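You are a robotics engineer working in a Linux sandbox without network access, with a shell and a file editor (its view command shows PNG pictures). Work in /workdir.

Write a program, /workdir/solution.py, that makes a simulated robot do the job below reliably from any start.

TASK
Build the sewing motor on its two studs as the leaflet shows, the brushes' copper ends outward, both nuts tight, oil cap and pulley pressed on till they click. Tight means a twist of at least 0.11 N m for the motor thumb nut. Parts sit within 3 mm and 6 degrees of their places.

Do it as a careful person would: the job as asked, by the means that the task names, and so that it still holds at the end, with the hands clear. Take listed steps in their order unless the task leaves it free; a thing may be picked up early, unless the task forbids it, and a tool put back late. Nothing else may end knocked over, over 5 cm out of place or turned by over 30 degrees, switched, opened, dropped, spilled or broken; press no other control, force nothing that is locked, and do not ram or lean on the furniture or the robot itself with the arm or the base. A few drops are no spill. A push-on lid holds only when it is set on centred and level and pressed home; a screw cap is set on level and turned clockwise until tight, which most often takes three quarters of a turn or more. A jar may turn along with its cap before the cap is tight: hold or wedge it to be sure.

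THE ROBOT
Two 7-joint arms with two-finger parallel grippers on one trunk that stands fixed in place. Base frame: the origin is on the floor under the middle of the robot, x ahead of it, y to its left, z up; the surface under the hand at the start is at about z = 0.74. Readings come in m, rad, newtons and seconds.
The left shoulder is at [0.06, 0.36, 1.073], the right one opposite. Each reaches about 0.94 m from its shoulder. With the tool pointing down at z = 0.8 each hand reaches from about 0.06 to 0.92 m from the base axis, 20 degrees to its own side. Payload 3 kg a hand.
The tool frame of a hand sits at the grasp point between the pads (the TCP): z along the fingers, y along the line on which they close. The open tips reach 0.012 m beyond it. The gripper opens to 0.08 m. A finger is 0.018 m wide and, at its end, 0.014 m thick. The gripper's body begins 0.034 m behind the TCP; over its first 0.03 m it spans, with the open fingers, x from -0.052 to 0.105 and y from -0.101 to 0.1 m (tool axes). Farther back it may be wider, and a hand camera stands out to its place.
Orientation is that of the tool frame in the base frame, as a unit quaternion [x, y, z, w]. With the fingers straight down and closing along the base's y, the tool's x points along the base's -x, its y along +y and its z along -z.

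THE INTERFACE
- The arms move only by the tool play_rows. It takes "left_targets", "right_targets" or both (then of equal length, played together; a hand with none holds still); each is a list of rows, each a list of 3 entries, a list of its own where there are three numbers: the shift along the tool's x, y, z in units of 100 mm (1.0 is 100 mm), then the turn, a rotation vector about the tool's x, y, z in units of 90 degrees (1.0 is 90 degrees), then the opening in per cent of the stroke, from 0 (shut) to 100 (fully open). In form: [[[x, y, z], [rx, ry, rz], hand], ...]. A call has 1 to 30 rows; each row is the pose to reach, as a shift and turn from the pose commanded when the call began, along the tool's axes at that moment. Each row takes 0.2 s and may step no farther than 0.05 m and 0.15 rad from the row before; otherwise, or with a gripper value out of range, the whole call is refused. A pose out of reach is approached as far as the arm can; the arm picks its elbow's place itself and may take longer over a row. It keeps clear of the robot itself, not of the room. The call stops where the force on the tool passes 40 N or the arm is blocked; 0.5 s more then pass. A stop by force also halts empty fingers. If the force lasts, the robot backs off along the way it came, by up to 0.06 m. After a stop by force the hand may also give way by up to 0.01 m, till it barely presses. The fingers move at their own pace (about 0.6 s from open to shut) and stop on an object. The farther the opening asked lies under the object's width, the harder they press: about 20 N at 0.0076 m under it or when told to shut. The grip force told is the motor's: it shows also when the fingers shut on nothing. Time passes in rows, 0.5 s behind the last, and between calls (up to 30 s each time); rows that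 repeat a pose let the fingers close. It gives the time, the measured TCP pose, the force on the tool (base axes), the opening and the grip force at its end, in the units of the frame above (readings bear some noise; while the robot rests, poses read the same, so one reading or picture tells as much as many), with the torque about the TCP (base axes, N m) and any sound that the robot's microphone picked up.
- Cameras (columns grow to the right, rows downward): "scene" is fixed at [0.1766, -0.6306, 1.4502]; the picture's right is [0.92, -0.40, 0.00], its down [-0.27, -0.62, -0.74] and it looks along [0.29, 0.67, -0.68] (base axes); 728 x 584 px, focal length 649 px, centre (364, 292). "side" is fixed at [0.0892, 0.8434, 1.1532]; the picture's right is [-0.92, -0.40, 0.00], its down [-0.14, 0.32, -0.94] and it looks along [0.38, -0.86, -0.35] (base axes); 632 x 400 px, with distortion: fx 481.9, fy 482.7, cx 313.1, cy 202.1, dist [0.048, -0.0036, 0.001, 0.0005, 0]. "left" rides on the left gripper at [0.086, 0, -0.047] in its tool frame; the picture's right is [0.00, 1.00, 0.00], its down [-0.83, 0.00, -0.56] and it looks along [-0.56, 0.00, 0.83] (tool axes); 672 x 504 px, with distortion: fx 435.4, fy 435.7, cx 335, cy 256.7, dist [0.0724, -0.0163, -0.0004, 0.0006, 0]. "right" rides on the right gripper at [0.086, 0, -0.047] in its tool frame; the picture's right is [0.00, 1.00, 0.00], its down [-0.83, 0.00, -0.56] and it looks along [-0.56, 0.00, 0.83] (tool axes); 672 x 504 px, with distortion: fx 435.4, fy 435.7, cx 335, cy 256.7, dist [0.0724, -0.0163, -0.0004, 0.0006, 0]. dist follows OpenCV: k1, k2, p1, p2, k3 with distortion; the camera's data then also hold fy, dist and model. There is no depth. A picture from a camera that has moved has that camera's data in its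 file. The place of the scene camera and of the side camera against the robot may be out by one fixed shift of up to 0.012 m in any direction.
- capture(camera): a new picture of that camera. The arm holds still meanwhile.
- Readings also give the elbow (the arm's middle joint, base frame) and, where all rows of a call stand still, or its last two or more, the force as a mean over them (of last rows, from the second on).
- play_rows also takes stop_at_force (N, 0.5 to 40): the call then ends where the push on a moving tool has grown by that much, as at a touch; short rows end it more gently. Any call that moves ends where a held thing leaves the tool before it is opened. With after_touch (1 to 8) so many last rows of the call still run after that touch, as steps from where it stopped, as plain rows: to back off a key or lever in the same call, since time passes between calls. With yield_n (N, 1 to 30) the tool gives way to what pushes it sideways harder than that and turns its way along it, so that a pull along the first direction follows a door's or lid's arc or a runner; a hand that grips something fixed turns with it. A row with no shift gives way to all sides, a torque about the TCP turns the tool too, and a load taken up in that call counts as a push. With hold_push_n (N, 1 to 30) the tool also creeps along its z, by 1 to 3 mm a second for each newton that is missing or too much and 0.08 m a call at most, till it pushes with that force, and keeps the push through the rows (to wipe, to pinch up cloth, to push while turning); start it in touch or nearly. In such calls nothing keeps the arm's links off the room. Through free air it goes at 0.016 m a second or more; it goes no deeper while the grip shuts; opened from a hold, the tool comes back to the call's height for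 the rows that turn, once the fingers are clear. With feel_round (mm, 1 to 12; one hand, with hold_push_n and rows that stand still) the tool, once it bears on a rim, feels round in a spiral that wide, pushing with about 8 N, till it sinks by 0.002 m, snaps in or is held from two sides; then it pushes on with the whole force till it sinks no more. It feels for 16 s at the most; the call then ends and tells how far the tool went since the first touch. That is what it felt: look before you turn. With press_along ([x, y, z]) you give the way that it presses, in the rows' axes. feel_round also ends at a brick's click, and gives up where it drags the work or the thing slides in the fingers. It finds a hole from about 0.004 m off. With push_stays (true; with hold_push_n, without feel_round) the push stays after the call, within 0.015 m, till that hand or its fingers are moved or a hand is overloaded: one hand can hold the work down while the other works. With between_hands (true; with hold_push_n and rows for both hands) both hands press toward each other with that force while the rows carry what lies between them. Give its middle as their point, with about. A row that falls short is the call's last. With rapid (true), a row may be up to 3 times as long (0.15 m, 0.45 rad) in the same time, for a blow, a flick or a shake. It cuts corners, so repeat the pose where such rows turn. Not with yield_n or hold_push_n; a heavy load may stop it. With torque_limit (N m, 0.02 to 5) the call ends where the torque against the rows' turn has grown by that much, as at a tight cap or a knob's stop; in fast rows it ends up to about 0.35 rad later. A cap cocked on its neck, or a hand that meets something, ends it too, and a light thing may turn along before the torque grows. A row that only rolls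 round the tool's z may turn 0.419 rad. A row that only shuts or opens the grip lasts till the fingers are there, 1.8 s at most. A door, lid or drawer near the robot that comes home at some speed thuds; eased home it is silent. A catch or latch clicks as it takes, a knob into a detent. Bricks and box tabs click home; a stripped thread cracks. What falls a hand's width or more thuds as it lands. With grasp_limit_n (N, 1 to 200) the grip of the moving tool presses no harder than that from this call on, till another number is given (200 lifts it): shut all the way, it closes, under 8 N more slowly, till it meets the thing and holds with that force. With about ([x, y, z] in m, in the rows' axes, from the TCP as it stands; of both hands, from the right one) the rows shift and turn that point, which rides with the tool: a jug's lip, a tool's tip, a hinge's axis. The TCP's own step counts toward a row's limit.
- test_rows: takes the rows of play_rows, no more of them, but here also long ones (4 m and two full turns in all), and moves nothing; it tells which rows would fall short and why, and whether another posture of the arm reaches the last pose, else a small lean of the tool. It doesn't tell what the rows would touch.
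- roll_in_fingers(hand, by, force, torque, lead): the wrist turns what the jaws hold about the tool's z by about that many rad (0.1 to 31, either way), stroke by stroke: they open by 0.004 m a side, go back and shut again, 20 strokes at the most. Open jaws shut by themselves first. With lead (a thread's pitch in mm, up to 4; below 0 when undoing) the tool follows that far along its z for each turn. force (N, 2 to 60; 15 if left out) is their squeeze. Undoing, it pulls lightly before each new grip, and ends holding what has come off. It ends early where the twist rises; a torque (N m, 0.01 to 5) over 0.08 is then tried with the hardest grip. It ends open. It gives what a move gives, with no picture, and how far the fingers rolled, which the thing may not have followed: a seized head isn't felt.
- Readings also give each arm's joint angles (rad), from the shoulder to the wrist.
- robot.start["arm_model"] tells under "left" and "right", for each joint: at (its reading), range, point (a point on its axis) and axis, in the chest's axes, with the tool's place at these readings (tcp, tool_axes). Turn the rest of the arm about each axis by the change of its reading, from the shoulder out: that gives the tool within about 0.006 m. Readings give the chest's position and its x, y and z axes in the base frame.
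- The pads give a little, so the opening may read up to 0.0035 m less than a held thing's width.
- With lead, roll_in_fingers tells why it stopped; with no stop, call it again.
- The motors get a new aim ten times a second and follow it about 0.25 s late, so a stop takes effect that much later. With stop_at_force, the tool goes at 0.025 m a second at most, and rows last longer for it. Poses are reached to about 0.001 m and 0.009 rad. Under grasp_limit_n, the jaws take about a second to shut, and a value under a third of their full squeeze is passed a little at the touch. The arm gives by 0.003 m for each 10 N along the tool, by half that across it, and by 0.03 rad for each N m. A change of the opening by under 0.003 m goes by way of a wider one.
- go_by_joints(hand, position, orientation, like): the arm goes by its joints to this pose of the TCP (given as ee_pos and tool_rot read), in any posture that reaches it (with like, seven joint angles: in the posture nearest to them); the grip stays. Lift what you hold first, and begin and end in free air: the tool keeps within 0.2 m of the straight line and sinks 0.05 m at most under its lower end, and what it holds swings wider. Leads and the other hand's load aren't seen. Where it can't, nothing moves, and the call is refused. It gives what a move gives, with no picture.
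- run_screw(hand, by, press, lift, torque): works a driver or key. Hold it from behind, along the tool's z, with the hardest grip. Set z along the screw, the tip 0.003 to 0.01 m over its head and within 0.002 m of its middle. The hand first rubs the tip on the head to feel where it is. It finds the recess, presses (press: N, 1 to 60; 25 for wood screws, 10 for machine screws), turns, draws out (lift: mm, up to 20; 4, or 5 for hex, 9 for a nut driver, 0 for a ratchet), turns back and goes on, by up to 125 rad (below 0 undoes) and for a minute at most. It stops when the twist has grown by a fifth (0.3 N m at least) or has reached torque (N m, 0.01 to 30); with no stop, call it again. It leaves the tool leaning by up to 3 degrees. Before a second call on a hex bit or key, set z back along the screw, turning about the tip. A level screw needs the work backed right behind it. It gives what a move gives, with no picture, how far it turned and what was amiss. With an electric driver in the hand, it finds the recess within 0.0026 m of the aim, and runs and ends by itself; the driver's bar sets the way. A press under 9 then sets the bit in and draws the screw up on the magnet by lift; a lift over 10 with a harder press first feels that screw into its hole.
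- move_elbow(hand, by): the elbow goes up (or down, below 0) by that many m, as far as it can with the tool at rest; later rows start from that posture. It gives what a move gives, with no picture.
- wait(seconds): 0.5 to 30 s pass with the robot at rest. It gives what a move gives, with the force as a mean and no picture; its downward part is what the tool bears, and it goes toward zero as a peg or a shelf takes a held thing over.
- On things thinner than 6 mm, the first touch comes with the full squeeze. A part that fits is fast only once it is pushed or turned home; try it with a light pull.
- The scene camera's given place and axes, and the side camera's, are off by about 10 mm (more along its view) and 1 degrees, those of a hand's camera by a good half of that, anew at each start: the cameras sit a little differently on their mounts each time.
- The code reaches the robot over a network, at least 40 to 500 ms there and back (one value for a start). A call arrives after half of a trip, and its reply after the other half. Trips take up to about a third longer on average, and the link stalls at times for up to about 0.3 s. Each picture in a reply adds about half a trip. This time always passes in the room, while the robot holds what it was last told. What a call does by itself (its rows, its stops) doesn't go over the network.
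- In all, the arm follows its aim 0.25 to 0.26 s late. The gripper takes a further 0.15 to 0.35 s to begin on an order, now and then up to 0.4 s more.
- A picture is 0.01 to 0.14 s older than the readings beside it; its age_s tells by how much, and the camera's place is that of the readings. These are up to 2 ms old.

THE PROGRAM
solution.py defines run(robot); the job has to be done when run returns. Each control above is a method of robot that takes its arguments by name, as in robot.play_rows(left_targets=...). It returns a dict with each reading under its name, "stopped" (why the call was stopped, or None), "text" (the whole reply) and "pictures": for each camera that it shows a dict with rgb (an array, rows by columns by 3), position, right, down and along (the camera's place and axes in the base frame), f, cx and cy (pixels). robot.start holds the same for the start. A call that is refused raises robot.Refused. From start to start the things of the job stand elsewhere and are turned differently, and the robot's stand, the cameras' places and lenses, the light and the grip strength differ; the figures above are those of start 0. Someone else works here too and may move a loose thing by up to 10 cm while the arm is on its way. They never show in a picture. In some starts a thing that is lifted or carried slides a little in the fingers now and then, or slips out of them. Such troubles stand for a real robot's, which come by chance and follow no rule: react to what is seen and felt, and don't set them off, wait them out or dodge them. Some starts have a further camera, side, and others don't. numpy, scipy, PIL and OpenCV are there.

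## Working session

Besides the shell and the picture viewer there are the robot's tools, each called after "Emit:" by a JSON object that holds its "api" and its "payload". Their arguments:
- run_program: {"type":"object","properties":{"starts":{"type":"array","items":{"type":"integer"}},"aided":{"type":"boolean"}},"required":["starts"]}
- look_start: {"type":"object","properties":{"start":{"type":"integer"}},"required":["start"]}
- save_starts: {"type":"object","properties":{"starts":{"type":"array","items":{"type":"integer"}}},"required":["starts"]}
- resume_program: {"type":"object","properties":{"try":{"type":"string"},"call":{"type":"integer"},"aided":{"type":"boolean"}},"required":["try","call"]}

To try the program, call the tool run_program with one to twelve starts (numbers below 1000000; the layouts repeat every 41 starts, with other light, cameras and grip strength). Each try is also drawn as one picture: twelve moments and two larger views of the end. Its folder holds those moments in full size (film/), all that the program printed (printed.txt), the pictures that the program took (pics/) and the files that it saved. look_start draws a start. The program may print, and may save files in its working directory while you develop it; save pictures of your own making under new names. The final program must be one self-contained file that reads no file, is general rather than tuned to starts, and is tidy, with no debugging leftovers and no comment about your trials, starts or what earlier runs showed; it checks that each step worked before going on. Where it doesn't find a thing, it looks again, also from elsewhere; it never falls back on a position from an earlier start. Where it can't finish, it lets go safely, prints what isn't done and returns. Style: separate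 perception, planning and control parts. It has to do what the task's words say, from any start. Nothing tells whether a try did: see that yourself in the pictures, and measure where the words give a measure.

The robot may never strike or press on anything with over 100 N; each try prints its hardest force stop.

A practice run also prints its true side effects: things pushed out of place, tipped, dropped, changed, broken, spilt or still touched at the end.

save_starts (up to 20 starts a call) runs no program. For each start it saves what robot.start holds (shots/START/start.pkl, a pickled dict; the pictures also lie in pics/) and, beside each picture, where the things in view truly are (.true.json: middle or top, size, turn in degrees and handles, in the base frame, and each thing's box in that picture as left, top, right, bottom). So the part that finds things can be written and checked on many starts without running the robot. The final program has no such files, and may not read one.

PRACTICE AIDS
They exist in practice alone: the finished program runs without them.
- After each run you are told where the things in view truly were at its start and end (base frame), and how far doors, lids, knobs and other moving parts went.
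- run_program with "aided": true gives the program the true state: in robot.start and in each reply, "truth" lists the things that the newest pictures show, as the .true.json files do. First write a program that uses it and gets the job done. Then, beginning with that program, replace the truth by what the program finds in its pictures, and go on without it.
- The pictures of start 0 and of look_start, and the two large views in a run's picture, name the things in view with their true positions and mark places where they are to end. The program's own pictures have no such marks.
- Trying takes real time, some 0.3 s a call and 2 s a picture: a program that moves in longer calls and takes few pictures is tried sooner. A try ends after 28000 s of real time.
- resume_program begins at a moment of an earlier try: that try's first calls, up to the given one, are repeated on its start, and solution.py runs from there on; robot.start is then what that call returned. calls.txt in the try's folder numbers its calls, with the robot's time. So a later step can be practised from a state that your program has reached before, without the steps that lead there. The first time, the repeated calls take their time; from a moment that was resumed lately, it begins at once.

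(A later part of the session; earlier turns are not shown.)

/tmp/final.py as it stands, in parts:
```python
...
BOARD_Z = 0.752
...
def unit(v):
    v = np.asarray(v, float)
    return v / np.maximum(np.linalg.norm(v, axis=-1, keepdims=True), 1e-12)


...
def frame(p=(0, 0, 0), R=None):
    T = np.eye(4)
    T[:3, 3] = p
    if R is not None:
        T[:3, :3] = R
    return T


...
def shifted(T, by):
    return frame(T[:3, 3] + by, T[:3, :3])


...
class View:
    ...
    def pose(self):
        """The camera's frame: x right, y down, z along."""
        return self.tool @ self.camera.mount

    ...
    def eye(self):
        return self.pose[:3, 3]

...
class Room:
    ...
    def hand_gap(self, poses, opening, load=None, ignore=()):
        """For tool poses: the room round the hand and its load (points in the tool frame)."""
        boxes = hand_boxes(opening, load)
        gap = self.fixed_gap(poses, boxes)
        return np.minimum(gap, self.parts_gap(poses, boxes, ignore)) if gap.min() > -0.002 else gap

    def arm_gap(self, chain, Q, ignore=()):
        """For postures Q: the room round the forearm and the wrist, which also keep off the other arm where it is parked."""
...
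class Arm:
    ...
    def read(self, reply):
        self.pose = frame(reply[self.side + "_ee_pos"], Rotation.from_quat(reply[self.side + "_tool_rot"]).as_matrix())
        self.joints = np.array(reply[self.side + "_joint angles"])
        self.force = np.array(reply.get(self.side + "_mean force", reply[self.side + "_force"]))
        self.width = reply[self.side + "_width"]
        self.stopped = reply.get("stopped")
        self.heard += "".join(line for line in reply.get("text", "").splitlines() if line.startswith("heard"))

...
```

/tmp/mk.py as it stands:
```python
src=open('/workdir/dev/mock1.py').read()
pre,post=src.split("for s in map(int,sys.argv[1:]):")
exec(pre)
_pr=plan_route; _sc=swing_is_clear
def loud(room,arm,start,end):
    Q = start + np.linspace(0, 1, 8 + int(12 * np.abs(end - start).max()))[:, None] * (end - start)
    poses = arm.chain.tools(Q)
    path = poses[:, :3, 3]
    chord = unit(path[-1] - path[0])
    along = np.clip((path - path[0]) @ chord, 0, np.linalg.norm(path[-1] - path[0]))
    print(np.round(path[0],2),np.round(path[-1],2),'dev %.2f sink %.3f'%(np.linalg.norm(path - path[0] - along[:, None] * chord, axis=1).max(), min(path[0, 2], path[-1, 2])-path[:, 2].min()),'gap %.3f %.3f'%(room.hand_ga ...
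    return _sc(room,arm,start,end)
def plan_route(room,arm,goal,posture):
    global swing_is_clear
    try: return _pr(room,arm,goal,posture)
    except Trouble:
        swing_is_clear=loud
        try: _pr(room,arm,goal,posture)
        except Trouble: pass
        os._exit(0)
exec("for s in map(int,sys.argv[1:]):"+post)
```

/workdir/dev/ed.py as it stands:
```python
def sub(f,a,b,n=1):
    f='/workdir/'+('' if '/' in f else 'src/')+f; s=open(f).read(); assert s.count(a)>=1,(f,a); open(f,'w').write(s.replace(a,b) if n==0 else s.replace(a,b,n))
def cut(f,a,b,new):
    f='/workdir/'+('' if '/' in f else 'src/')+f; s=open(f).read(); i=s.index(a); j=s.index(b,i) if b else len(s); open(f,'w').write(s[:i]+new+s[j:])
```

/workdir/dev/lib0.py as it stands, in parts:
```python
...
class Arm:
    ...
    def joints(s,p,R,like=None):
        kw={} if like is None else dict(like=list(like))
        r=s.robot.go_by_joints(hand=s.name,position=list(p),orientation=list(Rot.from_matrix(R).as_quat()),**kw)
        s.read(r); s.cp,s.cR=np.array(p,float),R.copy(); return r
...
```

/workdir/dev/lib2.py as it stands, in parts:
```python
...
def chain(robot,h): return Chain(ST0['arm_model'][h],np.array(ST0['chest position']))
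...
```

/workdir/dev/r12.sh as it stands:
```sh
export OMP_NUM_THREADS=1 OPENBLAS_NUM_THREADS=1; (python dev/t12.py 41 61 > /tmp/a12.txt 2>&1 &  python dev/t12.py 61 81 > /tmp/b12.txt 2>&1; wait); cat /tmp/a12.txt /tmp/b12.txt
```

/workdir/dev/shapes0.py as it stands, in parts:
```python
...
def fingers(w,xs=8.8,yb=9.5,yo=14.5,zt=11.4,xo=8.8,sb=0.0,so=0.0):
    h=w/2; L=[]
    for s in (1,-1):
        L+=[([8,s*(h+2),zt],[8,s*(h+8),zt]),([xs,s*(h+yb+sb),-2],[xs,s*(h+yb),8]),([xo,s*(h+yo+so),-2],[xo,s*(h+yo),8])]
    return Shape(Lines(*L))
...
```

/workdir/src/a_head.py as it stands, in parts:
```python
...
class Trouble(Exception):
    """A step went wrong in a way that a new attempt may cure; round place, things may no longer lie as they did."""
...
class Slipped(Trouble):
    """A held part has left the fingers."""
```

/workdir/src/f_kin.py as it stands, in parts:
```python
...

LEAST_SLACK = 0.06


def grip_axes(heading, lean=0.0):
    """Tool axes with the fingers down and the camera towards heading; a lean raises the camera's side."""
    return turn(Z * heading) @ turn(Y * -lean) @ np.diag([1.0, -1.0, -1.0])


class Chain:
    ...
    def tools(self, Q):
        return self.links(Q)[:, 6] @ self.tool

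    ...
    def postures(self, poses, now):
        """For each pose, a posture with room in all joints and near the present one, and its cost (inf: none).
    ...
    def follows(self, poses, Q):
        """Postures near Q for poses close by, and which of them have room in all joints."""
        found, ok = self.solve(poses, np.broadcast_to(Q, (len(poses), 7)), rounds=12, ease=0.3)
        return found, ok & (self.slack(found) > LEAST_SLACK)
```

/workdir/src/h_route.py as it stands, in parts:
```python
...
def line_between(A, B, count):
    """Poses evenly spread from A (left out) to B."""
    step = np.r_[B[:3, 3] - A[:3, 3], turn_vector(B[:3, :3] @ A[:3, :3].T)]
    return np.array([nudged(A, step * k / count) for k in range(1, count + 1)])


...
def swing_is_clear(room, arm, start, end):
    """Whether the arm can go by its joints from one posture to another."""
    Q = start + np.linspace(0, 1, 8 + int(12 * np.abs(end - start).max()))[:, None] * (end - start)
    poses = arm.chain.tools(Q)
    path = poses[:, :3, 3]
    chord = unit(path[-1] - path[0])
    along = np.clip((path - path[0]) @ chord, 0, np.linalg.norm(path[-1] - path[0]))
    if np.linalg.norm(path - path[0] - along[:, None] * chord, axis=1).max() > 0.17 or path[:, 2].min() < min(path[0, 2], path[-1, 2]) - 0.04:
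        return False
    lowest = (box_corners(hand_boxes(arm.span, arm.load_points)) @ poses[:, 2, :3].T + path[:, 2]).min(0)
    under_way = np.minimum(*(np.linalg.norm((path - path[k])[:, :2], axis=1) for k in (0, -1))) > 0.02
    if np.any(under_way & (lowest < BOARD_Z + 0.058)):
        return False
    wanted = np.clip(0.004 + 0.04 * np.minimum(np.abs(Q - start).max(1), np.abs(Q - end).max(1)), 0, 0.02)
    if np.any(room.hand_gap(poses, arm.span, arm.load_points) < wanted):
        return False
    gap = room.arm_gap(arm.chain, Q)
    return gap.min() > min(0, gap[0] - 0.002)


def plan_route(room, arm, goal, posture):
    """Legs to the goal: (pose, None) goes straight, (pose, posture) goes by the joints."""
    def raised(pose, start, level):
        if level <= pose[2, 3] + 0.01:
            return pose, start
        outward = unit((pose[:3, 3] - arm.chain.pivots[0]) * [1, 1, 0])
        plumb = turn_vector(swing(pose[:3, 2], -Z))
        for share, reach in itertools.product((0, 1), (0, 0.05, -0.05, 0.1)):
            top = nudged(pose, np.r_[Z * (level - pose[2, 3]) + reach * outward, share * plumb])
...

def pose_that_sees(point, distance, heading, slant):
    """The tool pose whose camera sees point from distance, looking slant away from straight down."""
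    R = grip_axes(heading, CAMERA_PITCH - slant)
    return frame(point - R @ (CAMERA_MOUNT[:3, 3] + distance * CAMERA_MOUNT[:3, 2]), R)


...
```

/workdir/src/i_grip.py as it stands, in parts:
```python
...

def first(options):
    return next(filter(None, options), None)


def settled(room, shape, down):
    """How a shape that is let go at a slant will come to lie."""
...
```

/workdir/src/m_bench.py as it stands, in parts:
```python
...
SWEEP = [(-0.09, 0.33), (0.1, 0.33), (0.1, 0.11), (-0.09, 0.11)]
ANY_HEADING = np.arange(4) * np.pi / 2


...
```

```bash
cd /workdir; export OMP_NUM_THREADS=1 OPENBLAS_NUM_THREADS=1; python - <<'E'
exec(open('/workdir/dev/ed.py').read())
cut('h_route.py','def plan_route','def pose_that_sees','''def postures_over(arm, point):
    """Postures with the hand upright and high over a point, the easiest first."""
    Q, cost = arm.chain.postures(np.array([frame([*point[:2], 1.06], grip_axes(heading)) for heading in ANY_HEADING]), arm.joints)
    return list(Q[np.argsort(cost)[:np.isfinite(cost).sum()]])


def ways_up(room, arm, pose, posture):
    """The pose itself, and poses over it that the arm reaches from there in a straight line; each with its posture."""
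    outward = unit((pose[:3, 3] - arm.chain.pivots[0]) * [1, 1, 0])
    found = [(pose, posture)]
    for rise in np.array([0.86, 0.93, 0.99, 1.06, 1.13]) - pose[2, 3]:
        for reach in (0, 0.05, -0.05, 0.1) if rise > 0.01 else ():
            line = line_between(pose, shifted(pose, Z * rise + reach * outward), 10 if reach else 4)
            Q, ok = arm.chain.follows(line, posture)
            gap = room.hand_gap(np.array([pose, *line]), arm.span, arm.load_points) if ok.all() else None
            if ok.all() and gap.min() > min(0.002, gap[0] - 0.002):
                found.append((line[-1], Q[-1]))
                break
    return found


def plan_route(room, arm, goal, posture):
    """Legs to the goal: (pose, None) goes straight, (pose, posture) goes by the joints."""
    def legs(up, down, via=()):
        return [(up[0], None)] * (up is not ups[0]) + list(via) + [down] + [(goal, None)] * (down is not downs[0])

    def effort(pair):
        heights = [end[0][2, 3] * (end is not ends[0]) for end, ends in zip(pair, (ups, downs))]
        return round(max(heights), 3), sum(heights)

    ups, downs = ways_up(room, arm, arm.aim, arm.joints), ways_up(room, arm, goal, posture)
    for up, down in sorted(itertools.product(ups, downs), key=effort):
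        if swing_is_clear(room, arm, up[1], down[1]):
            return legs(up, down)
    middles = [(ups[-1][1] + downs[-1][1]) / 2 - lift * np.eye(7)[1] for lift in (0, 0.12, 0.25)]
    for via in middles + postures_over(arm, arm.aim[:3, 3]) + postures_over(arm, goal[:3, 3]):
        up = first(up for up in ups if swing_is_clear(room, arm, up[1], via))
        down = up and first(down for down in downs if swing_is_clear(room, arm, via, down[1]))
        if down:
            return legs(up, down, [(arm.chain.tools(via[None])[0], via)])
    raise Trouble("no clear way for the %s arm" % arm.side)


''')
sub('m_bench.py','ANY_HEADING = np.arange(4) * np.pi / 2\n','')
sub('f_kin.py','LEAST_SLACK = 0.06\n','LEAST_SLACK = 0.06\nANY_HEADING = np.arange(4) * np.pi / 2\n')
sub('i_grip.py','''def first(options):
    return next(filter(None, options), None)


''','')
sub('a_head.py','''    """A held part has left the fingers."""
''','''    """A held part has left the fingers."""


def first(options):
    return next(filter(None, options), None)
''')
E
(python dev/mock1.py 45 47 48 2>&1 | cut -c1-200 >/tmp/m1.txt &  python dev/mock1.py 44 59 61 2>&1 | cut -c1-200 >/tmp/m2.txt; wait); cat /tmp/m1.txt /tmp/m2.txt | grep -v "refound\|slid\|get round"
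```

```text
==== 45
pulley: no clear way for the left arm
pulley: no clear way for the left arm
The motor is built.
45 calls 518 44s
==== 47
The motor is built.
47 calls 494 43s
==== 48
brush plate: the brush plate slipped out
field stack: the field stack isn't in its place
upper bush: the bearing bush slipped out
The motor is built.
48 calls 467 39s
==== 44
The motor is built.
44 calls 469 35s
==== 59
The motor is built.
59 calls 507 43s
==== 61
The motor is built.
61 calls 478 39s
```

```bash
cd /workdir; export OMP_NUM_THREADS=1 OPENBLAS_NUM_THREADS=1; python -u /tmp/mk.py 45 2>&1 | cut -c1-260 | tail -n +18 | head -40
```

```text
[0.32 0.19 0.81] [ 0.61 -0.06  0.93] dev 0.04 sink 0.000 gap -0.021 0.016 [-1.1  0.8  1.4  2.8  1.8 -0.1 -0.1] [-0.3  0.8  0.8  1.8  1.2  0.8 -1.3]
[0.32 0.19 0.86] [ 0.61 -0.06  0.93] dev 0.05 sink 0.007 gap -0.021 0.016 [-1.2  1.   1.6  2.7  2.1 -0.4 -0.3] [-0.3  0.8  0.8  1.8  1.2  0.8 -1.3]
[0.32 0.19 0.81] [ 0.62 -0.05  0.98] dev 0.06 sink 0.000 gap -0.017 0.032 [-1.1  0.8  1.4  2.8  1.8 -0.1 -0.1] [-0.3  0.7  0.8  1.8  1.2  0.8 -1.3]
[0.32 0.19 0.86] [ 0.62 -0.05  0.98] dev 0.07 sink 0.007 gap -0.017 0.032 [-1.2  1.   1.6  2.7  2.1 -0.4 -0.3] [-0.3  0.7  0.8  1.8  1.2  0.8 -1.3]
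[0.32 0.19 0.81] [ 0.63 -0.05  1.04] dev 0.08 sink 0.000 gap -0.004 0.056 [-1.1  0.8  1.4  2.8  1.8 -0.1 -0.1] [-0.3  0.6  0.8  1.8  1.2  0.8 -1.3]
[0.32 0.19 0.86] [ 0.63 -0.05  1.04] dev 0.09 sink 0.007 gap -0.005 0.056 [-1.2  1.   1.6  2.7  2.1 -0.4 -0.3] [-0.3  0.6  0.8  1.8  1.2  0.8 -1.3]
[0.32 0.19 0.81] [0.32 0.19 1.06] dev 0.08 sink 0.007 gap 0.022 0.133 [-1.1  0.8  1.4  2.8  1.8 -0.1 -0.1] [-0.2 -1.   0.7  2.7  0.6  1.3  0.1]
[0.32 0.19 0.86] [0.32 0.19 1.06] dev 0.10 sink 0.038 gap 0.029 0.142 [-1.2  1.   1.6  2.7  2.1 -0.4 -0.3] [-0.2 -1.   0.7  2.7  0.6  1.3  0.1]
[0.32 0.19 0.81] [0.32 0.19 1.06] dev 0.06 sink 0.031 gap -0.000 0.123 [-1.1  0.8  1.4  2.8  1.8 -0.1 -0.1] [ 0.6 -0.7 -0.   2.8 -0.   1.1 -1. ]
[0.32 0.19 0.86] [0.32 0.19 1.06] dev 0.08 sink 0.073 gap 0.002 0.138 [-1.2  1.   1.6  2.7  2.1 -0.4 -0.3] [ 0.6 -0.7 -0.   2.8 -0.   1.1 -1. ]
[0.32 0.19 0.81] [0.32 0.19 1.06] dev 0.09 sink 0.005 gap 0.025 0.131 [-1.1  0.8  1.4  2.8  1.8 -0.1 -0.1] [-0.4 -1.1  0.8  2.7  0.7  1.4  1.5]
[0.32 0.19 0.86] [0.32 0.19 1.06] dev 0.11 sink 0.032 gap 0.030 0.142 [-1.2  1.   1.6  2.7  2.1 -0.4 -0.3] [-0.4 -1.1  0.8  2.7  0.7  1.4  1.5]
[0.32 0.19 0.81] [0.32 0.19 1.06] dev 0.06 sink 0.031 gap -0.005 0.123 [-1.1  0.8  1.4  2.8  1.8 -0.1 -0.1] [ 0.6 -0.7 -0.   2.8  0.   1.1 -2.6]
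[0.32 0.19 0.86] [0.32 0.19 1.06] dev 0.08 sink 0.073 gap 0.000 0.138 [-1.2  1.   1.6  2.7  2.1 -0.4 -0.3] [ 0.6 -0.7 -0.   2.8  0.   1.1 -2.6]
[0.32 0.19 0.81] [ 0.49 -0.14  1.06] dev 0.14 sink 0.016 gap -0.023 0.034 [-1.1  0.8  1.4  2.8  1.8 -0.1 -0.1] [ 0.9  0.3 -0.   1.6 -0.   1.2 -0.7]
[0.32 0.19 0.86] [ 0.49 -0.14  1.06] dev 0.17 sink 0.052 gap -0.023 0.026 [-1.2  1.   1.6  2.7  2.1 -0.4 -0.3] [ 0.9  0.3 -0.   1.6 -0.   1.2 -0.7]
[0.32 0.19 0.81] [ 0.49 -0.14  1.06] dev 0.14 sink 0.016 gap -0.023 0.034 [-1.1  0.8  1.4  2.8  1.8 -0.1 -0.1] [ 0.9  0.3  0.   1.6 -0.   1.2  0.9]
[0.32 0.19 0.86] [ 0.49 -0.14  1.06] dev 0.17 sink 0.052 gap -0.023 0.026 [-1.2  1.   1.6  2.7  2.1 -0.4 -0.3] [ 0.9  0.3  0.   1.6 -0.   1.2  0.9]
[0.32 0.19 0.81] [ 0.49 -0.14  1.06] dev 0.14 sink 0.016 gap -0.010 0.033 [-1.1  0.8  1.4  2.8  1.8 -0.1 -0.1] [ 0.9  0.3 -0.   1.6 -0.   1.2 -2.3]
[0.32 0.19 0.86] [ 0.49 -0.14  1.06] dev 0.17 sink 0.052 gap -0.023 0.026 [-1.2  1.   1.6  2.7  2.1 -0.4 -0.3] [ 0.9  0.3 -0.   1.6 -0.   1.2 -2.3]
[0.32 0.19 0.81] [ 0.49 -0.14  1.06] dev 0.07 sink 0.000 gap -0.023 0.081 [-1.1  0.8  1.4  2.8  1.8 -0.1 -0.1] [-0.1  0.8  1.3  1.6 -0.7  1.4 -3.4]
[0.32 0.19 0.86] [ 0.49 -0.14  1.06] dev 0.09 sink 0.000 gap -0.010 0.143 [-1.2  1.   1.6  2.7  2.1 -0.4 -0.3] [-0.1  0.8  1.3  1.6 -0.7  1.4 -3.4]
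```

```bash
cd /workdir; export OMP_NUM_THREADS=1 OPENBLAS_NUM_THREADS=1; sed -i 's/\[0.86, 0.93, 0.99, 1.06, 1.13\]/[0.86, 0.895, 0.93, 0.99, 1.06, 1.13]/' src/h_route.py; (python dev/mock1.py 45 2>&1 | cut -c1-200 >/tmp/m1.txt &  python dev/mock1.py 78 2>&1 | cut -c1-200 >/tmp/m2.txt; wait); cat /tmp/m1.txt /tmp/m2.txt | grep -v "refound\|slid\|get round"; bash dev/r12.sh | cut -c1-220
```

```text
==== 45
pulley: no clear way for the left arm
pulley: no clear way for the left arm
The motor is built.
45 calls 518 56s
==== 78
first brush: no clear way for the right arm
first brush: no clear way for the right arm
first brush: no clear way for the right arm
first brush: no clear way for the right arm
first brush: no clear way for the right arm
first brush: no clear way for the right arm
no clear way for the right arm
no clear way for the right arm
no clear way for the right arm
Not done: the brush plate doesn't seem to be home; the first brush isn't fitted; the second brush isn't fitted; the field stack isn't fitted; the armature isn't fitted; the fan isn't fitted; the thrus
78 calls 108 32s
41 6s [armature l t90 l-29>61 d0 c5]
42 11s [brush r t0 l0>0 d0 c1] [armature r t90 l-29>61 d0 c4] [nut r t180 l39>-30 d111 c8] [nut l t90 l-29>47 d14 c7]
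43 7s [brush l t0 l-0>0 d0 c0] [armature r t90 l-29>61 d0 c4] (oil cap c3.6 o14)
44 14s (first brush c2.3 o5) SHAFT[armature r t90 l47>-43 d0 c10] [cap l t22 l-20>-20 d22 c8] SKEW[nut r t0 l0>-0 d0 c4]
45 16s [bush r t0 l30>30 d0 c4] [brush l t0 l15>15 d0 c2] [armature r t90 l-29>61 d0 c4] [bush l t90 l47>-29 d14 c7] [nut r t180 l39>-30 d111 c7] [nut l t90 l47>-29 d14 c7] [pulley r t180 l47>-29 d104 c5] [pulley l t90 l
46 14s [plate r t16 l30>44 d0 c5] [armature l t90 l0>-0 d90 c0] [armature l t90 l-29>61 d0 c4] [nut r t180 l47>-29 d104 c7] [nut l t90 l-29>47 d14 c7]
47 11s [armature l t90 l-29>61 d0 c3] [cap l t34 l-0>34 d0 c4] [nut r t180 l39>-30 d111 c8] [nut l t90 l-29>47 d14 c7]
48 11s SHAFT[armature r t90 l47>-43 d0 c9] [nut r t0 l-20>-20 d0 c2] [nut r t180 l47>-29 d104 c7] [nut r t90 l-29>47 d14 c7]
49 7s [brush r t0 l0>-0 d0 c5] [armature l t90 l-12>78 d0 c4]
50 7s [brush r t0 l-0>-0 d0 c3] [armature l t90 l-29>61 d0 c5]
51 8s [plate r t0 l-0>0 d0 c0] [armature r t90 l-29>61 d0 c4]
52 11s [plate r t0 l-0>0 d0 c0] [brush l t0 l-0>0 d0 c1] (second brush c2.4 o5) [stack l t0 l15>15 d0 c1] [armature l t90 l-29>61 d0 c4] [shield r t13 l0>9 d0 c1]
53 9s [armature l t90 l-20>70 d0 c5] [cap l t0 l-20>-20 d0 c5]
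54 6s SHAFT[armature l t90 l47>-43 d0 c12]
55 8s [brush l t180 l47>-22 d111 c8] [brush r t90 l-29>40 d21 c9] [armature r t90 l-20>70 d0 c4]
56 12s [brush r t0 l-12>-12 d0 c1] SKEW[armature l t90 l-14>-14 d90 c3] [armature r t90 l-29>61 d0 c5]
57 7s [armature l t90 l-29>61 d0 c5]
58 6s [brush l t0 l0>0 d0 c1] [armature r t90 l-29>61 d0 c4] [pulley l t90 l-29>47 d14 c5]
59 6s [brush r t0 l30>30 d0 c3] MISSING second brush [armature r t90 l-29>61 d0 c4] MISSING pulley
60 8s [brush l t0 l-0>0 d0 c1] [brush r t90 l-0>-0 d90 c4] [brush l t90 l47>-29 d14 c9] (field stack c2.1 o5) [armature l t90 l-20>70 d0 c5] [pulley l t90 l-29>47 d14 c6]
61 8s [plate r t0 l30>30 d0 c3] MISSING second brush [armature l t90 l-29>61 d0 c4]
62 8s [brush l t0 l30>30 d0 c3] [armature r t90 l-29>61 d0 c4] [bush l t90 l0>-0 d90 c1] [bush l t90 l-29>47 d14 c7]
63 9s [brush r t180 l47>-22 d111 c8] [brush l t90 l47>-29 d14 c8] [stack l t0 l-0>0 d0 c0] SHAFT[armature r t90 l-12>78 d0 c10]
64 9s [plate l t0 l0>0 d0 c0] [armature r t90 l-12>78 d0 c4]
65 7s [armature r t90 l-29>61 d0 c3]
66 8s [plate l t0 l0>0 d0 c0] [armature l t90 l-20>70 d0 c4]
67 6s [armature l t90 l-29>61 d0 c4]
68 7s [brush l t0 l0>0 d0 c0] [armature l t90 l-29>61 d0 c6]
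69 6s MISSING second brush [armature l t90 l-29>61 d0 c4]
70 12s [bush l t0 l30>30 d0 c2] [brush l t0 l-0>-0 d0 c1] [armature l t90 l-20>70 d0 c6]
71 6s [armature l t90 l-20>70 d0 c4]
72 10s [plate l t0 l0>-0 d0 c0] [armature l t90 l-12>78 d0 c4] [cap r t27 l-0>26 d0 c3]
73 17s [brush r t0 l-12>-12 d0 c1] [brush l t0 l15>15 d0 c1] SHAFT[armature l t90 l47>-43 d0 c13] [shield l t0 l-0>0 d0 c0] [nut r t180 l-0>0 d180 c2] [nut r t180 l47>-29 d104 c7] [nut l t90 l-29>47 d14 c7]
74 11s [brush l t0 l-12>-12 d0 c2] [armature l t90 l-20>70 d0 c4] SKEW[nut r t0 l0>-0 d0 c5]
75 9s [brush l t0 l-12>-12 d0 c1] [armature l t90 l-29>61 d0 c4] [shield r t13 l0>13 d0 c0]
76 8s [plate r t0 l-0>0 d0 c0] [brush r t0 l-0>-0 d0 c0] [armature l t90 l-29>61 d0 c3]
77 11s [bush r t0 l-20>-20 d0 c4] [plate l t0 l30>30 d0 c2] [brush l t0 l0>-0 d0 c2] SKEW[brush l t0 l-14>-14 d0 c2] [armature r t90 l-29>61 d0 c4]
78 10s SKEW[brush r t0 l-0>0 d0 c6] [armature l t90 l-29>61 d0 c5] [bush r t0 l30>30 d0 c4]
79 6s [brush l t0 l-0>-0 d0 c4] [armature l t90 l-12>78 d0 c4]
80 12s [plate r t20 l0>18 d0 c1] [brush r t0 l-0>0 d0 c2] [armature l t90 l39>39 d90 c3] [armature l t90 l-12>78 d0 c6] [cap r t0 l30>30 d0 c4]
```

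```bash
cd /workdir; export OMP_NUM_THREADS=1 OPENBLAS_NUM_THREADS=1; sed -i 's/        swing_is_clear=loud/        swing_is_clear=loud; traceback.print_stack(limit=6,file=sys.stdout); print(arm.side,lean(arm.aim),yaw_of(arm.aim)\/DEG,arm.opening,arm.load, room.hand_gap(arm.aim[None],arm.span,arm.load_points),room.arm_gap(arm.chain,arm.joints[None]), motor_at(room))/' /tmp/mk.py; sed -i 's/^def loud/def motor_at(room): return room.parts[0].middle\ndef loud/' /tmp/mk.py; python -u /tmp/mk.py 78 2>&1 | cut -c1-200 | head -60
```

```text
==== 78
brush plate: the brush plate has slid in the fingers
   refound carbon brush 180
  File "/workdir/src/n_job.py", line 292, in complete
    if self.attempt(step):
  File "/workdir/src/n_job.py", line 308, in attempt
    return self.transfer(plan_step(self.room, self.bench.arms, self.motor, step, self.bench.loose(step.kind)), step)
  File "/workdir/src/n_job.py", line 259, in transfer
    self.set_down(plan.arm, plan.hold, plan.put, plan.down)
  File "/workdir/src/n_job.py", line 77, in set_down
    arm.travel(self.room, put.hover, put.posture)
  File "/workdir/src/k_arm.py", line 135, in travel
    for pose, joints in plan_route(room, self, goal, posture):
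  File "/tmp/mk.py", line 18, in plan_route
    swing_is_clear=loud; traceback.print_stack(limit=6,file=sys.stdout); print(arm.side,lean(arm.aim),yaw_of(arm.aim)/DEG,arm.opening,arm.load, room.hand_gap(arm.aim[None],arm.span,arm.load_points),ro
right -7.684753449187832e-20 -129.62762443955302 0 <__main__.Load object at 0x7fda66f1f5c0> [0.0012] [0.0027] [0.2789 0.1171 0.8252]
[0.25 0.35 0.8 ] [ 0.5  -0.13  0.81] dev 0.08 sink 0.000 gap 0.001 0.003 [1.2 0.9 0.1 1.5 0.2 0.7 0.2] [ 0.5  0.4  0.   2.2  0.   0.7 -1.5]
[0.25 0.35 0.8 ] [ 0.5  -0.13  0.86] dev 0.08 sink 0.000 gap 0.001 0.003 [1.2 0.9 0.1 1.5 0.2 0.7 0.2] [ 0.5  0.3  0.   2.2  0.   0.8 -1.5]
[0.25 0.35 0.86] [ 0.5  -0.13  0.81] dev 0.07 sink 0.000 gap 0.001 0.004 [1.2 0.8 0.1 1.5 0.2 0.8 0.2] [ 0.5  0.4  0.   2.2  0.   0.7 -1.5]
[0.25 0.35 0.86] [ 0.5  -0.13  0.86] dev 0.07 sink 0.000 gap 0.001 0.004 [1.2 0.8 0.1 1.5 0.2 0.8 0.2] [ 0.5  0.3  0.   2.2  0.   0.8 -1.5]
[0.25 0.35 0.8 ] [ 0.5  -0.13  0.9 ] dev 0.08 sink 0.000 gap 0.001 0.003 [1.2 0.9 0.1 1.5 0.2 0.7 0.2] [ 0.5  0.2  0.   2.2  0.   0.9 -1.5]
[0.25 0.35 0.89] [ 0.5  -0.13  0.81] dev 0.08 sink 0.000 gap 0.001 0.005 [1.2 0.7 0.  1.5 0.2 0.9 0.3] [ 0.5  0.4  0.   2.2  0.   0.7 -1.5]
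[0.25 0.35 0.86] [ 0.5  -0.13  0.9 ] dev 0.07 sink 0.000 gap 0.001 0.004 [1.2 0.8 0.1 1.5 0.2 0.8 0.2] [ 0.5  0.2  0.   2.2  0.   0.9 -1.5]
[0.25 0.35 0.89] [ 0.5  -0.13  0.86] dev 0.07 sink 0.000 gap 0.001 0.005 [1.2 0.7 0.  1.5 0.2 0.9 0.3] [ 0.5  0.3  0.   2.2  0.   0.8 -1.5]
[0.25 0.35 0.89] [ 0.5  -0.13  0.9 ] dev 0.07 sink 0.000 gap 0.001 0.005 [1.2 0.7 0.  1.5 0.2 0.9 0.3] [ 0.5  0.2  0.   2.2  0.   0.9 -1.5]
[0.25 0.35 0.8 ] [ 0.5  -0.13  0.93] dev 0.08 sink 0.000 gap 0.001 0.003 [1.2 0.9 0.1 1.5 0.2 0.7 0.2] [ 0.5  0.2  0.   2.2  0.   1.  -1.5]
[0.25 0.35 0.93] [ 0.5  -0.13  0.81] dev 0.08 sink 0.000 gap 0.001 0.006 [1.2 0.7 0.  1.5 0.2 0.9 0.3] [ 0.5  0.4  0.   2.2  0.   0.7 -1.5]
[0.25 0.35 0.86] [ 0.5  -0.13  0.93] dev 0.08 sink 0.000 gap 0.001 0.004 [1.2 0.8 0.1 1.5 0.2 0.8 0.2] [ 0.5  0.2  0.   2.2  0.   1.  -1.5]
[0.25 0.35 0.93] [ 0.5  -0.13  0.86] dev 0.08 sink 0.000 gap 0.001 0.006 [1.2 0.7 0.  1.5 0.2 0.9 0.3] [ 0.5  0.3  0.   2.2  0.   0.8 -1.5]
[0.25 0.35 0.89] [ 0.5  -0.13  0.93] dev 0.07 sink 0.000 gap 0.001 0.005 [1.2 0.7 0.  1.5 0.2 0.9 0.3] [ 0.5  0.2  0.   2.2  0.   1.  -1.5]
[0.25 0.35 0.93] [ 0.5  -0.13  0.9 ] dev 0.07 sink 0.000 gap 0.001 0.006 [1.2 0.7 0.  1.5 0.2 0.9 0.3] [ 0.5  0.2  0.   2.2  0.   0.9 -1.5]
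[0.25 0.35 0.93] [ 0.5  -0.13  0.93] dev 0.07 sink 0.000 gap 0.001 0.006 [1.2 0.7 0.  1.5 0.2 0.9 0.3] [ 0.5  0.2  0.   2.2  0.   1.  -1.5]
[0.25 0.35 0.8 ] [ 0.5  -0.13  0.99] dev 0.08 sink 0.000 gap 0.001 0.003 [1.2 0.9 0.1 1.5 0.2 0.7 0.2] [ 0.5  0.1  0.   2.2  0.   1.1 -1.5]
[0.25 0.35 0.99] [ 0.5  -0.13  0.81] dev 0.08 sink 0.000 gap 0.001 0.008 [1.2 0.6 0.  1.4 0.2 1.  0.3] [ 0.5  0.4  0.   2.2  0.   0.7 -1.5]
[0.25 0.35 0.86] [ 0.5  -0.13  0.99] dev 0.08 sink 0.000 gap 0.001 0.004 [1.2 0.8 0.1 1.5 0.2 0.8 0.2] [ 0.5  0.1  0.   2.2  0.   1.1 -1.5]
[0.25 0.35 0.99] [ 0.5  -0.13  0.86] dev 0.08 sink 0.000 gap 0.001 0.008 [1.2 0.6 0.  1.4 0.2 1.  0.3] [ 0.5  0.3  0.   2.2  0.   0.8 -1.5]
[0.25 0.35 0.89] [ 0.5  -0.13  0.99] dev 0.08 sink 0.000 gap 0.001 0.005 [1.2 0.7 0.  1.5 0.2 0.9 0.3] [ 0.5  0.1  0.   2.2  0.   1.1 -1.5]
[0.25 0.35 0.99] [ 0.5  -0.13  0.9 ] dev 0.08 sink 0.000 gap 0.001 0.008 [1.2 0.6 0.  1.4 0.2 1.  0.3] [ 0.5  0.2  0.   2.2  0.   0.9 -1.5]
[0.25 0.35 0.93] [ 0.5  -0.13  0.99] dev 0.07 sink 0.000 gap 0.001 0.006 [1.2 0.7 0.  1.5 0.2 0.9 0.3] [ 0.5  0.1  0.   2.2  0.   1.1 -1.5]
[0.25 0.35 0.99] [ 0.5  -0.13  0.93] dev 0.08 sink 0.000 gap 0.001 0.008 [1.2 0.6 0.  1.4 0.2 1.  0.3] [ 0.5  0.2  0.   2.2  0.   1.  -1.5]
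[0.25 0.35 0.99] [ 0.5  -0.13  0.99] dev 0.07 sink 0.000 gap 0.001 0.008 [1.2 0.6 0.  1.4 0.2 1.  0.3] [ 0.5  0.1  0.   2.2  0.   1.1 -1.5]
[0.25 0.35 0.8 ] [ 0.5  -0.13  1.06] dev 0.09 sink 0.000 gap 0.001 0.003 [1.2 0.9 0.1 1.5 0.2 0.7 0.2] [ 0.5 -0.   0.   2.1  0.   1.3 -1.5]
[0.25 0.35 1.06] [ 0.5  -0.13  0.81] dev 0.09 sink 0.000 gap 0.001 0.010 [1.2 0.6 0.  1.3 0.2 1.2 0.3] [ 0.5  0.4  0.   2.2  0.   0.7 -1.5]
[0.25 0.35 0.86] [ 0.5  -0.13  1.06] dev 0.08 sink 0.000 gap 0.001 0.004 [1.2 0.8 0.1 1.5 0.2 0.8 0.2] [ 0.5 -0.   0.   2.1  0.   1.3 -1.5]
[0.25 0.35 1.06] [ 0.5  -0.13  0.86] dev 0.09 sink 0.000 gap 0.001 0.010 [1.2 0.6 0.  1.3 0.2 1.2 0.3] [ 0.5  0.3  0.   2.2  0.   0.8 -1.5]
[0.25 0.35 0.89] [ 0.5  -0.13  1.06] dev 0.08 sink 0.000 gap 0.001 0.005 [1.2 0.7 0.  1.5 0.2 0.9 0.3] [ 0.5 -0.   0.   2.1  0.   1.3 -1.5]
[0.25 0.35 1.06] [ 0.5  -0.13  0.9 ] dev 0.08 sink 0.000 gap 0.001 0.010 [1.2 0.6 0.  1.3 0.2 1.2 0.3] [ 0.5  0.2  0.   2.2  0.   0.9 -1.5]
[0.25 0.35 0.93] [ 0.5  -0.13  1.06] dev 0.08 sink 0.000 gap 0.001 0.006 [1.2 0.7 0.  1.5 0.2 0.9 0.3] [ 0.5 -0.   0.   2.1  0.   1.3 -1.5]
[0.25 0.35 1.06] [ 0.5  -0.13  0.93] dev 0.08 sink 0.000 gap 0.001 0.010 [1.2 0.6 0.  1.3 0.2 1.2 0.3] [ 0.5  0.2  0.   2.2  0.   1.  -1.5]
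[0.25 0.35 0.99] [ 0.5  -0.13  1.06] dev 0.07 sink 0.000 gap 0.001 0.008 [1.2 0.6 0.  1.4 0.2 1.  0.3] [ 0.5 -0.   0.   2.1  0.   1.3 -1.5]
[0.25 0.35 1.06] [ 0.5  -0.13  0.99] dev 0.08 sink 0.000 gap 0.001 0.010 [1.2 0.6 0.  1.3 0.2 1.2 0.3] [ 0.5  0.1  0.   2.2  0.   1.1 -1.5]
[0.25 0.35 1.06] [ 0.5  -0.13  1.06] dev 0.07 sink 0.000 gap 0.001 0.010 [1.2 0.6 0.  1.3 0.2 1.2 0.3] [ 0.5 -0.   0.   2.1  0.   1.3 -1.5]
[0.25 0.35 0.8 ] [ 0.5  -0.13  1.13] dev 0.09 sink 0.000 gap 0.001 0.003 [1.2 0.9 0.1 1.5 0.2 0.7 0.2] [ 0.5 -0.   0.   1.9  0.   1.5 -1.5]
[0.25 0.35 1.13] [ 0.5  -0.13  0.81] dev 0.10 sink 0.000 gap 0.001 0.010 [1.2 0.6 0.  1.2 0.2 1.4 0.4] [ 0.5  0.4  0.   2.2  0.   0.7 -1.5]
[0.25 0.35 0.86] [ 0.5  -0.13  1.13] dev 0.09 sink 0.000 gap 0.001 0.004 [1.2 0.8 0.1 1.5 0.2 0.8 0.2] [ 0.5 -0.   0.   1.9  0.   1.5 -1.5]
[0.25 0.35 1.13] [ 0.5  -0.13  0.86] dev 0.10 sink 0.000 gap 0.001 0.010 [1.2 0.6 0.  1.2 0.2 1.4 0.4] [ 0.5  0.3  0.   2.2  0.   0.8 -1.5]
[0.25 0.35 0.89] [ 0.5  -0.13  1.13] dev 0.08 sink 0.000 gap 0.001 0.005 [1.2 0.7 0.  1.5 0.2 0.9 0.3] [ 0.5 -0.   0.   1.9  0.   1.5 -1.5]
[0.25 0.35 1.13] [ 0.5  -0.13  0.9 ] dev 0.09 sink 0.000 gap 0.001 0.010 [1.2 0.6 0.  1.2 0.2 1.4 0.4] [ 0.5  0.2  0.   2.2  0.   0.9 -1.5]
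[0.25 0.35 0.93] [ 0.5  -0.13  1.13] dev 0.08 sink 0.000 gap 0.001 0.006 [1.2 0.7 0.  1.5 0.2 0.9 0.3] [ 0.5 -0.   0.   1.9  0.   1.5 -1.5]
[0.25 0.35 1.13] [ 0.5  -0.13  0.93] dev 0.09 sink 0.000 gap 0.001 0.010 [1.2 0.6 0.  1.2 0.2 1.4 0.4] [ 0.5  0.2  0.   2.2  0.   1.  -1.5]
```

```bash
cd /workdir; export OMP_NUM_THREADS=1 OPENBLAS_NUM_THREADS=1; python - <<'E'
exec(open('/workdir/dev/ed.py').read())
cut('h_route.py','    wanted = np.clip(0.004 + 0.04','    gap = room.arm_gap(arm.chain, Q)','''    gap = room.hand_gap(poses, arm.span, arm.load_points)
    least = np.clip(gap[[0, -1]] - 0.001, [-0.002, 0], 0.004) if lowest.min() > BOARD_Z + 0.1 else [0.004, 0.004]
    if np.any(gap < np.minimum(0.02, (least + 0.04 * np.abs(Q[:, None] - [start, end]).max(2)).min(1))):
        return False
''')
E
(python dev/mock1.py 78 44 76 53 2>&1 | cut -c1-200 >/tmp/m1.txt &  python dev/mock1.py 77 69 46 56 2>&1 | cut -c1-200 >/tmp/m2.txt; wait); cat /tmp/m1.txt /tmp/m2.txt | grep -v "refound\|slid\|get round\|slipped"
```

```text
==== 78
Not done: the brush plate doesn't seem to be home
78 calls 495 48s
==== 44
The motor is built.
44 calls 470 43s
==== 76
The motor is built.
76 calls 436 34s
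==== 53
The motor is built.
53 calls 406 35s
==== 77
Not done: the first brush doesn't seem to be home
77 calls 494 49s
==== 69
The motor is built.
69 calls 461 40s
==== 46
The motor is built.
46 calls 444 42s
==== 56
The motor is built.
56 calls 518 44s
```

```bash
cd /workdir; export OMP_NUM_THREADS=1 OPENBLAS_NUM_THREADS=1; cat dev/t30.py; python dev/t30.py 029 | cut -c1-220; python dev/t30.py 026 | cut -c1-220; grep -h -B6 -A3 "slipped out" runs/029*/log.txt | cut -c1-200 | head -120
```

```text
import re,sys,glob
for f in sorted(glob.glob('runs/%s*/log.txt'%(sys.argv[1] if len(sys.argv)>1 else ''))):
    grips=0; out=[]; tg=None; ng=None; tag=''
    for l in open(f):
        m=re.match(r'\[ *(\d+) +(\d+)\]',l)
        if not m: continue
        n,t=int(m[1]),int(m[2])
        if 'gripped' in l: grips+=1; tg=t; ng=n; seen=False
        if '==' in l: tag=l.split('==')[1].split('real')[0].strip()
        if 'slipped out' in l: out.append('%s SLIP #%d +%dc +%ds'%(tag,grips,n-ng,t-tg))
        s=re.search(r'SLID (\[.*?\]) (\S+) deg',l)
        if s:
            v=[float(x) for x in s[1][1:-1].split()]
            if max(map(abs,v))>1.9 or float(s[2])>3: out.append('%s slid #%d %s %s'%(tag,grips,v,s[2]))
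    if grips>3: print(f.split('/')[1],grips,'grips:',' | '.join(out))
029_start124 10 grips: lower wick slid #3 [-2.5, -0.2, 1.9] 2.3 | second brush slid #9 [-3.9, -0.0, 2.8] 14.5 | second brush slid #9 [2.7, -0.0, -2.1] 14.2 | second brush SLIP #10 +3c +5s
029_start125 7 grips: 
029_start126 22 grips: first brush slid #15 [-0.5, -0.0, -0.3] 3.3
029_start127 12 grips: lower bush slid #1 [3.7, 0.0, -1.9] 0.6 | lower bush SLIP #2 +1c +2s | second brush SLIP #8 +3c +9s | armature SLIP #12 +1c +2s
029_start128 6 grips: 
029_start141 21 grips: 
029_start142 19 grips: first brush slid #4 [2.5, 0.2, -2.2] 18.3 | first brush slid #4 [-10.7, 0.1, 7.2] 2.0 | first brush slid #6 [-5.6, 0.1, 3.5] 8.8 | second brush slid #8 [2.8, 0.3, -0.4] 13.3 | second brush slid #9 
029_start143 21 grips: 
029_start151 24 grips: 
029_start155 6 grips: 
029_start160 27 grips: 
[ 334  472]     . play_rows z13.3 F [-0.6  0.4  0.2] T [ 0.   -0.01 -0.01] stopped in row 5 (left hand): FORCE;  lies on the row's line, as far along as th
[ 336  474] == second brush real 723
[ 336  474]   plan left carbon brush lean 0 head -106 c0.2 open+14  
[ 340  479]   resight carbon brush at [530.6 292.1   5.9] tilt 0 yaw -105 m0.55 truth-[ 0.4 -0.1  0.1] tilt0 moved [-1.2  1.   0. ]
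[ 346  486]   gripped w14.5 in hand [ 0.6  0.2 17.4] vs [ 0.7  0.2 17.4] m0.43 grip 36.8 truth-[ 0.4 -0.3  0.1] tilt0
[ 349  491]     . go_by_joints z190.2 F [ 0.  -0.9 -0.2] T [-0.01  0.    0.01] stopped (left hand): the held thing left the tool; the commanded pose is now the measured one heard: thud
[ 349  491] second brush: the carbon brush slipped out
[ 350  492]     . go_by_joints z190.2 F [-0.7 -0.5 -0.8] T [ 0.08  0.   -0.01] stopped (left hand): the held thing left the tool; the commanded pose is now the measured one
[ 350  492] the left arm was stopped on its way (stopped (left hand): the held thing left the tool; the commanded pose is now the measured one)
[ 355  503]   seated carbon brush at [631.   34.8  50. ] tilt 1 yaw -106 m0.12 truth-[-32.    9.2   1. ] tilt0 off [-0.3 -0.3 -0.7]
--
[  93  190]     . play_rows z15.8 F [ 0.2 -0.4  1.2] T [ 0.03 -0.02 -0.03] stopped in row 5 (right hand): FORCE;  lies on the row's line, as far along as t
[  95  193] == lower bush real 357
[  95  193]   plan right bearing bush lean -0 head 15 c0.2 open+14  
[  99  198]   resight bearing bush at [ 481.8 -178.8    7. ] tilt 0 yaw -0 m0.70 truth-[ 0.2 -0.2 -0. ] tilt0 moved [-0.2 -0.1  0. ]
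[ 103  204]   settled in 1: left [-0.6 -0.3]
[ 106  207]   gripped w14.3 in hand [-0.8 -0.  21.7] vs [ 0.1 -0.3 21.7] m0.54 grip 26.7 truth-[ 1.   0.3 -0. ] tilt0
[ 107  209] lower bush: the bearing bush slipped out
[ 107  209]   > look_near
[ 108  210]     . go_by_joints z61.5 F [-0.3 -0.8 -0.5] T [ 0.   -0.02  0.02] stopped (right hand): the held thing left the tool; the commanded pose is now the measured one
[ 108  210] the right arm was stopped on its way (stopped (right hand): the held thing left the tool; the commanded pose is now the measured one)
--
[ 310  554] == second brush real 771
[ 310  554]   plan left carbon brush lean 0 head -108 c0.3 open+14  
[ 314  561]   resight carbon brush at [481.2 261.4   5.9] tilt 0 yaw -107 m0.57 truth-[-0.2  0.6  0.1] tilt0 moved [-0.6  0.1  0. ]
[ 318  568]   settled in 1: left [-0.4 -0.2]
[ 321  571]   gripped w14.6 in hand [ 0.   0.2 18.1] vs [ 0.4 -0.1 18.1] m0.42 grip 27.2 truth-[-0.1  0.1  0.1] tilt0
[ 324  580]     . go_by_joints z188.2 F [0.6 1.3 0.4] T [ 0.03 -0.02  0.  ] stopped (left hand): the held thing left the tool; the commanded pose is now the measured one heard: thud
[ 324  580] second brush: the carbon brush slipped out
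[ 328  585]   seated carbon brush at [488.7  86.3  51.6] tilt 1 yaw -34 m0.07 truth-[-18.7 -28.3   0.4] tilt3 off [-0.1  0.4  0.9]
[ 332  594]   seated carbon brush at [489.9  85.9  48.7] tilt 1 yaw -37 m0.15 truth-[-19.9 -27.9   3.3] tilt3 off [ 0.8 -0.2 -2. ]
[ 332  594] second brush: the second brush isn't in its place
--
[ 417  740]   pushed True in 1 short 1.6 F [ 0.2  0.5 -0.8]
[ 419  743] == armature real 1004
[ 419  743]   plan left armature lean 0 head 180 c0.8 open+14  
[ 426  758]   resight armature at [465.6 345.8  63. ] tilt 0 yaw 0 m0.61 truth-[ 0.4  0.2 -0. ] tilt0 moved [0.7 0.6 0. ]
[ 430  764]   settled in 1: left [-0.2 -0.1]
[ 433  767]   gripped w6.0 in hand [  0.3   0.  110.5] vs [  0.4  -0.  110.5] m0.58 grip 26.7 truth-[ 0.3  0.1 -0. ] tilt0
[ 434  769] armature: the armature slipped out
[ 434  769]   > look_near
[ 435  770]     . go_by_joints z153.3 F [ 0.6 -0.4 -0.4] T [0.02 0.02 0.  ] stopped (left hand): the held thing left the tool; the commanded pose is now the measured one
[ 435  770] the left arm was stopped on its way (stopped (left hand): the held thing left the tool; the commanded pose is now the measured one)
--
[ 413  779]     . wait z378.0 F [-0.2 -0.1  0.2] T [ 0.   -0.01 -0.01]  stops so far: 1, the hardest at 40 N
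[ 414  779]   gripped w33.5 in hand [-47.6  -0.1  21.7] vs [-47.6  -0.5  21.7] m0.40 grip 33.0 truth-[0.4 0.4 0.1] tilt90
[ 415  781]     . play_rows z60.2 F [ 1.   0.2 -2. ] T [ 0.   -0.01  0.  ]  stops so far: 1, the hardest at 40 N
[ 415  781]   > set_down
[ 416  783]     . play_rows z179.2 F [ 0.   0.9 -3.2] T [-0.02  0.05  0.02]  stops so far: 1, the hardest at 40 N
[ 417  787]     . go_by_joints z164.1 F [ 0.4  0.5 -0.8] T [ 0.01  0.   -0.01] stopped (left hand): the held thing left the tool; the commanded pose is now the measured one heard: thud stops so far: 1
[ 417  787] armature: the armature slipped out
[ 417  787]   > look_near
[ 418  790]     . go_by_joints z232.5 F [ 0.2  0.5 -0.7] T [ 0.02  0.02 -0.01]  stops so far: 1, the hardest at 40 N
[ 419  792]     . play_rows z232.6 F [-0.5 -0.3  0.2] T [-0.01  0.01  0.03]  stops so far: 1, the hardest at 40 N
--
[ 480  898]     . play_rows z114.0 F [ 0.  -0.3 -0.6] T [-0.07  0.02 -0.03]  stops so far: 1, the hardest at 40 N
[ 481  899]     . wait z377.9 F [-0.1  0.1 -0.6] T [-0.03  0.02  0.03]  stops so far: 1, the hardest at 40 N
[ 482  899]   gripped w5.9 in hand [ -0.9  -0.  111.9] vs [ -0.6  -0.1 111.9] m0.65 grip 32.9 truth-[-0.8  0.3 -0.1] tilt0
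[ 483  902]     . play_rows z153.0 F [ 0.3  0.6 -2.5] T [-0.01  0.    0.01]  stops so far: 1, the hardest at 40 N
[ 484  903]     . play_rows z237.6 F [-0.3  0.2 -2.4] T [-0.01 -0.01 -0.01]  stops so far: 1, the hardest at 40 N
[ 485  906]     . go_by_joints z284.2 F [-0.2 -1.  -0.2] T [ 0.   -0.03  0.  ]  stops so far: 1, the hardest at 40 N
[ 485  906] armature: the armature slipped out
[ 486  907]     . go_by_joints z284.2 F [-0.2  0.1  0. ] T [ 0.01  0.02 -0.02] stopped (left hand): the held thing left the tool; the commanded pose is now the measured one stops so far: 1, the hardes
[ 486  907] the left arm was stopped on its way (stopped (left hand): the held thing left the tool; the commanded pose is now the measured one)
[ 487  910]     . go_by_joints z181.7 F [ 0.2  0.3 -0.3] T [-0.03 -0.02  0.02]  stops so far: 1, the hardest at 40 N
--
[ 568 1066]     . play_rows z112.1 F [ 0.1 -0.4  0.1] T [-0.02  0.01  0.01]  stops so far: 1, the hardest at 40 N
[ 569 1068]     . wait z112.2 F [0.4 0.1 0.4] T [ 0.02 -0.01  0.01]  stops so far: 1, the hardest at 40 N
[ 570 1069]     . play_rows z112.2 F [ 0.1  0.3 -0.4] T [0.01 0.   0.01]  stops so far: 1, the hardest at 40 N
[ 571 1071]     . wait z112.2 F [ 0.  -0.2  0.3] T [-0.01 -0.02  0.02]  stops so far: 1, the hardest at 40 N
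[ 572 1071]   gripped w6.2 in hand [  0.2  -0.1 110.1] vs [  0.1   0.2 110.1] m0.68 grip 33.0 truth-[ 0.1 -0.6 -0.1] tilt0
[ 573 1073]     . play_rows z153.1 F [ 0.2 -0.9  0.4] T [0. 0. 0.]  stops so far: 1, the hardest at 40 N
[ 573 1073] armature: the armature slipped out
[ 573 1073]   > look_near
[ 574 1075]     . go_by_joints z152.3 F [0.6 0.  0.4] T [-0.03 -0.01  0.  ] stopped (right hand): the held thing left the tool; the commanded pose is now the measured one stops so far: 1, the hardest 
[ 574 1075] the right arm was stopped on its way (stopped (right hand): the held thing left the tool; the commanded pose is now the measured one)
--
[ 712 1373]     . wait z17.5 F [-0.5 -0.5 -0.2] T [0.02 0.02 0.02]  stops so far: 1, the hardest at 40 N
[ 713 1373]   gripped w67.7 in hand [-0.8 -0.2 17.5] vs [-0.6 -0.2 17.5] m0.41 grip 33.4 truth-[ 0.6 -0.1  0.7] tilt0
[ 714 1375]     . play_rows z57.5 F [ 0.6 -1.  -1.1] T [0.   0.04 0.02]  stops so far: 1, the hardest at 40 N
[ 714 1375]   > set_down
[ 715 1377]     . play_rows z108.6 F [ 0.   0.8 -0.1] T [ 0.    0.02 -0.01]  stops so far: 1, the hardest at 40 N
[ 716 1380]     . go_by_joints z107.8 F [ 0.6  0.2 -0.1] T [ 0.   -0.02  0.  ] stopped (right hand): the held thing left the tool; the commanded pose is now the measured one heard: thud stops so far: 
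[ 716 1380] armature: the upper shield slipped out
[ 716 1380]   > look_near
[ 717 1382]     . go_by_joints z232.6 F [-0.2  0.   0.4] T [0.   0.02 0.03]  stops so far: 1, the hardest at 40 N
[ 718 1384]     . play_rows z232.5 F [-0.6 -1.1 -1. ] T [ 0.03 -0.01  0.02]  stops so far: 1, the hardest at 40 N
```

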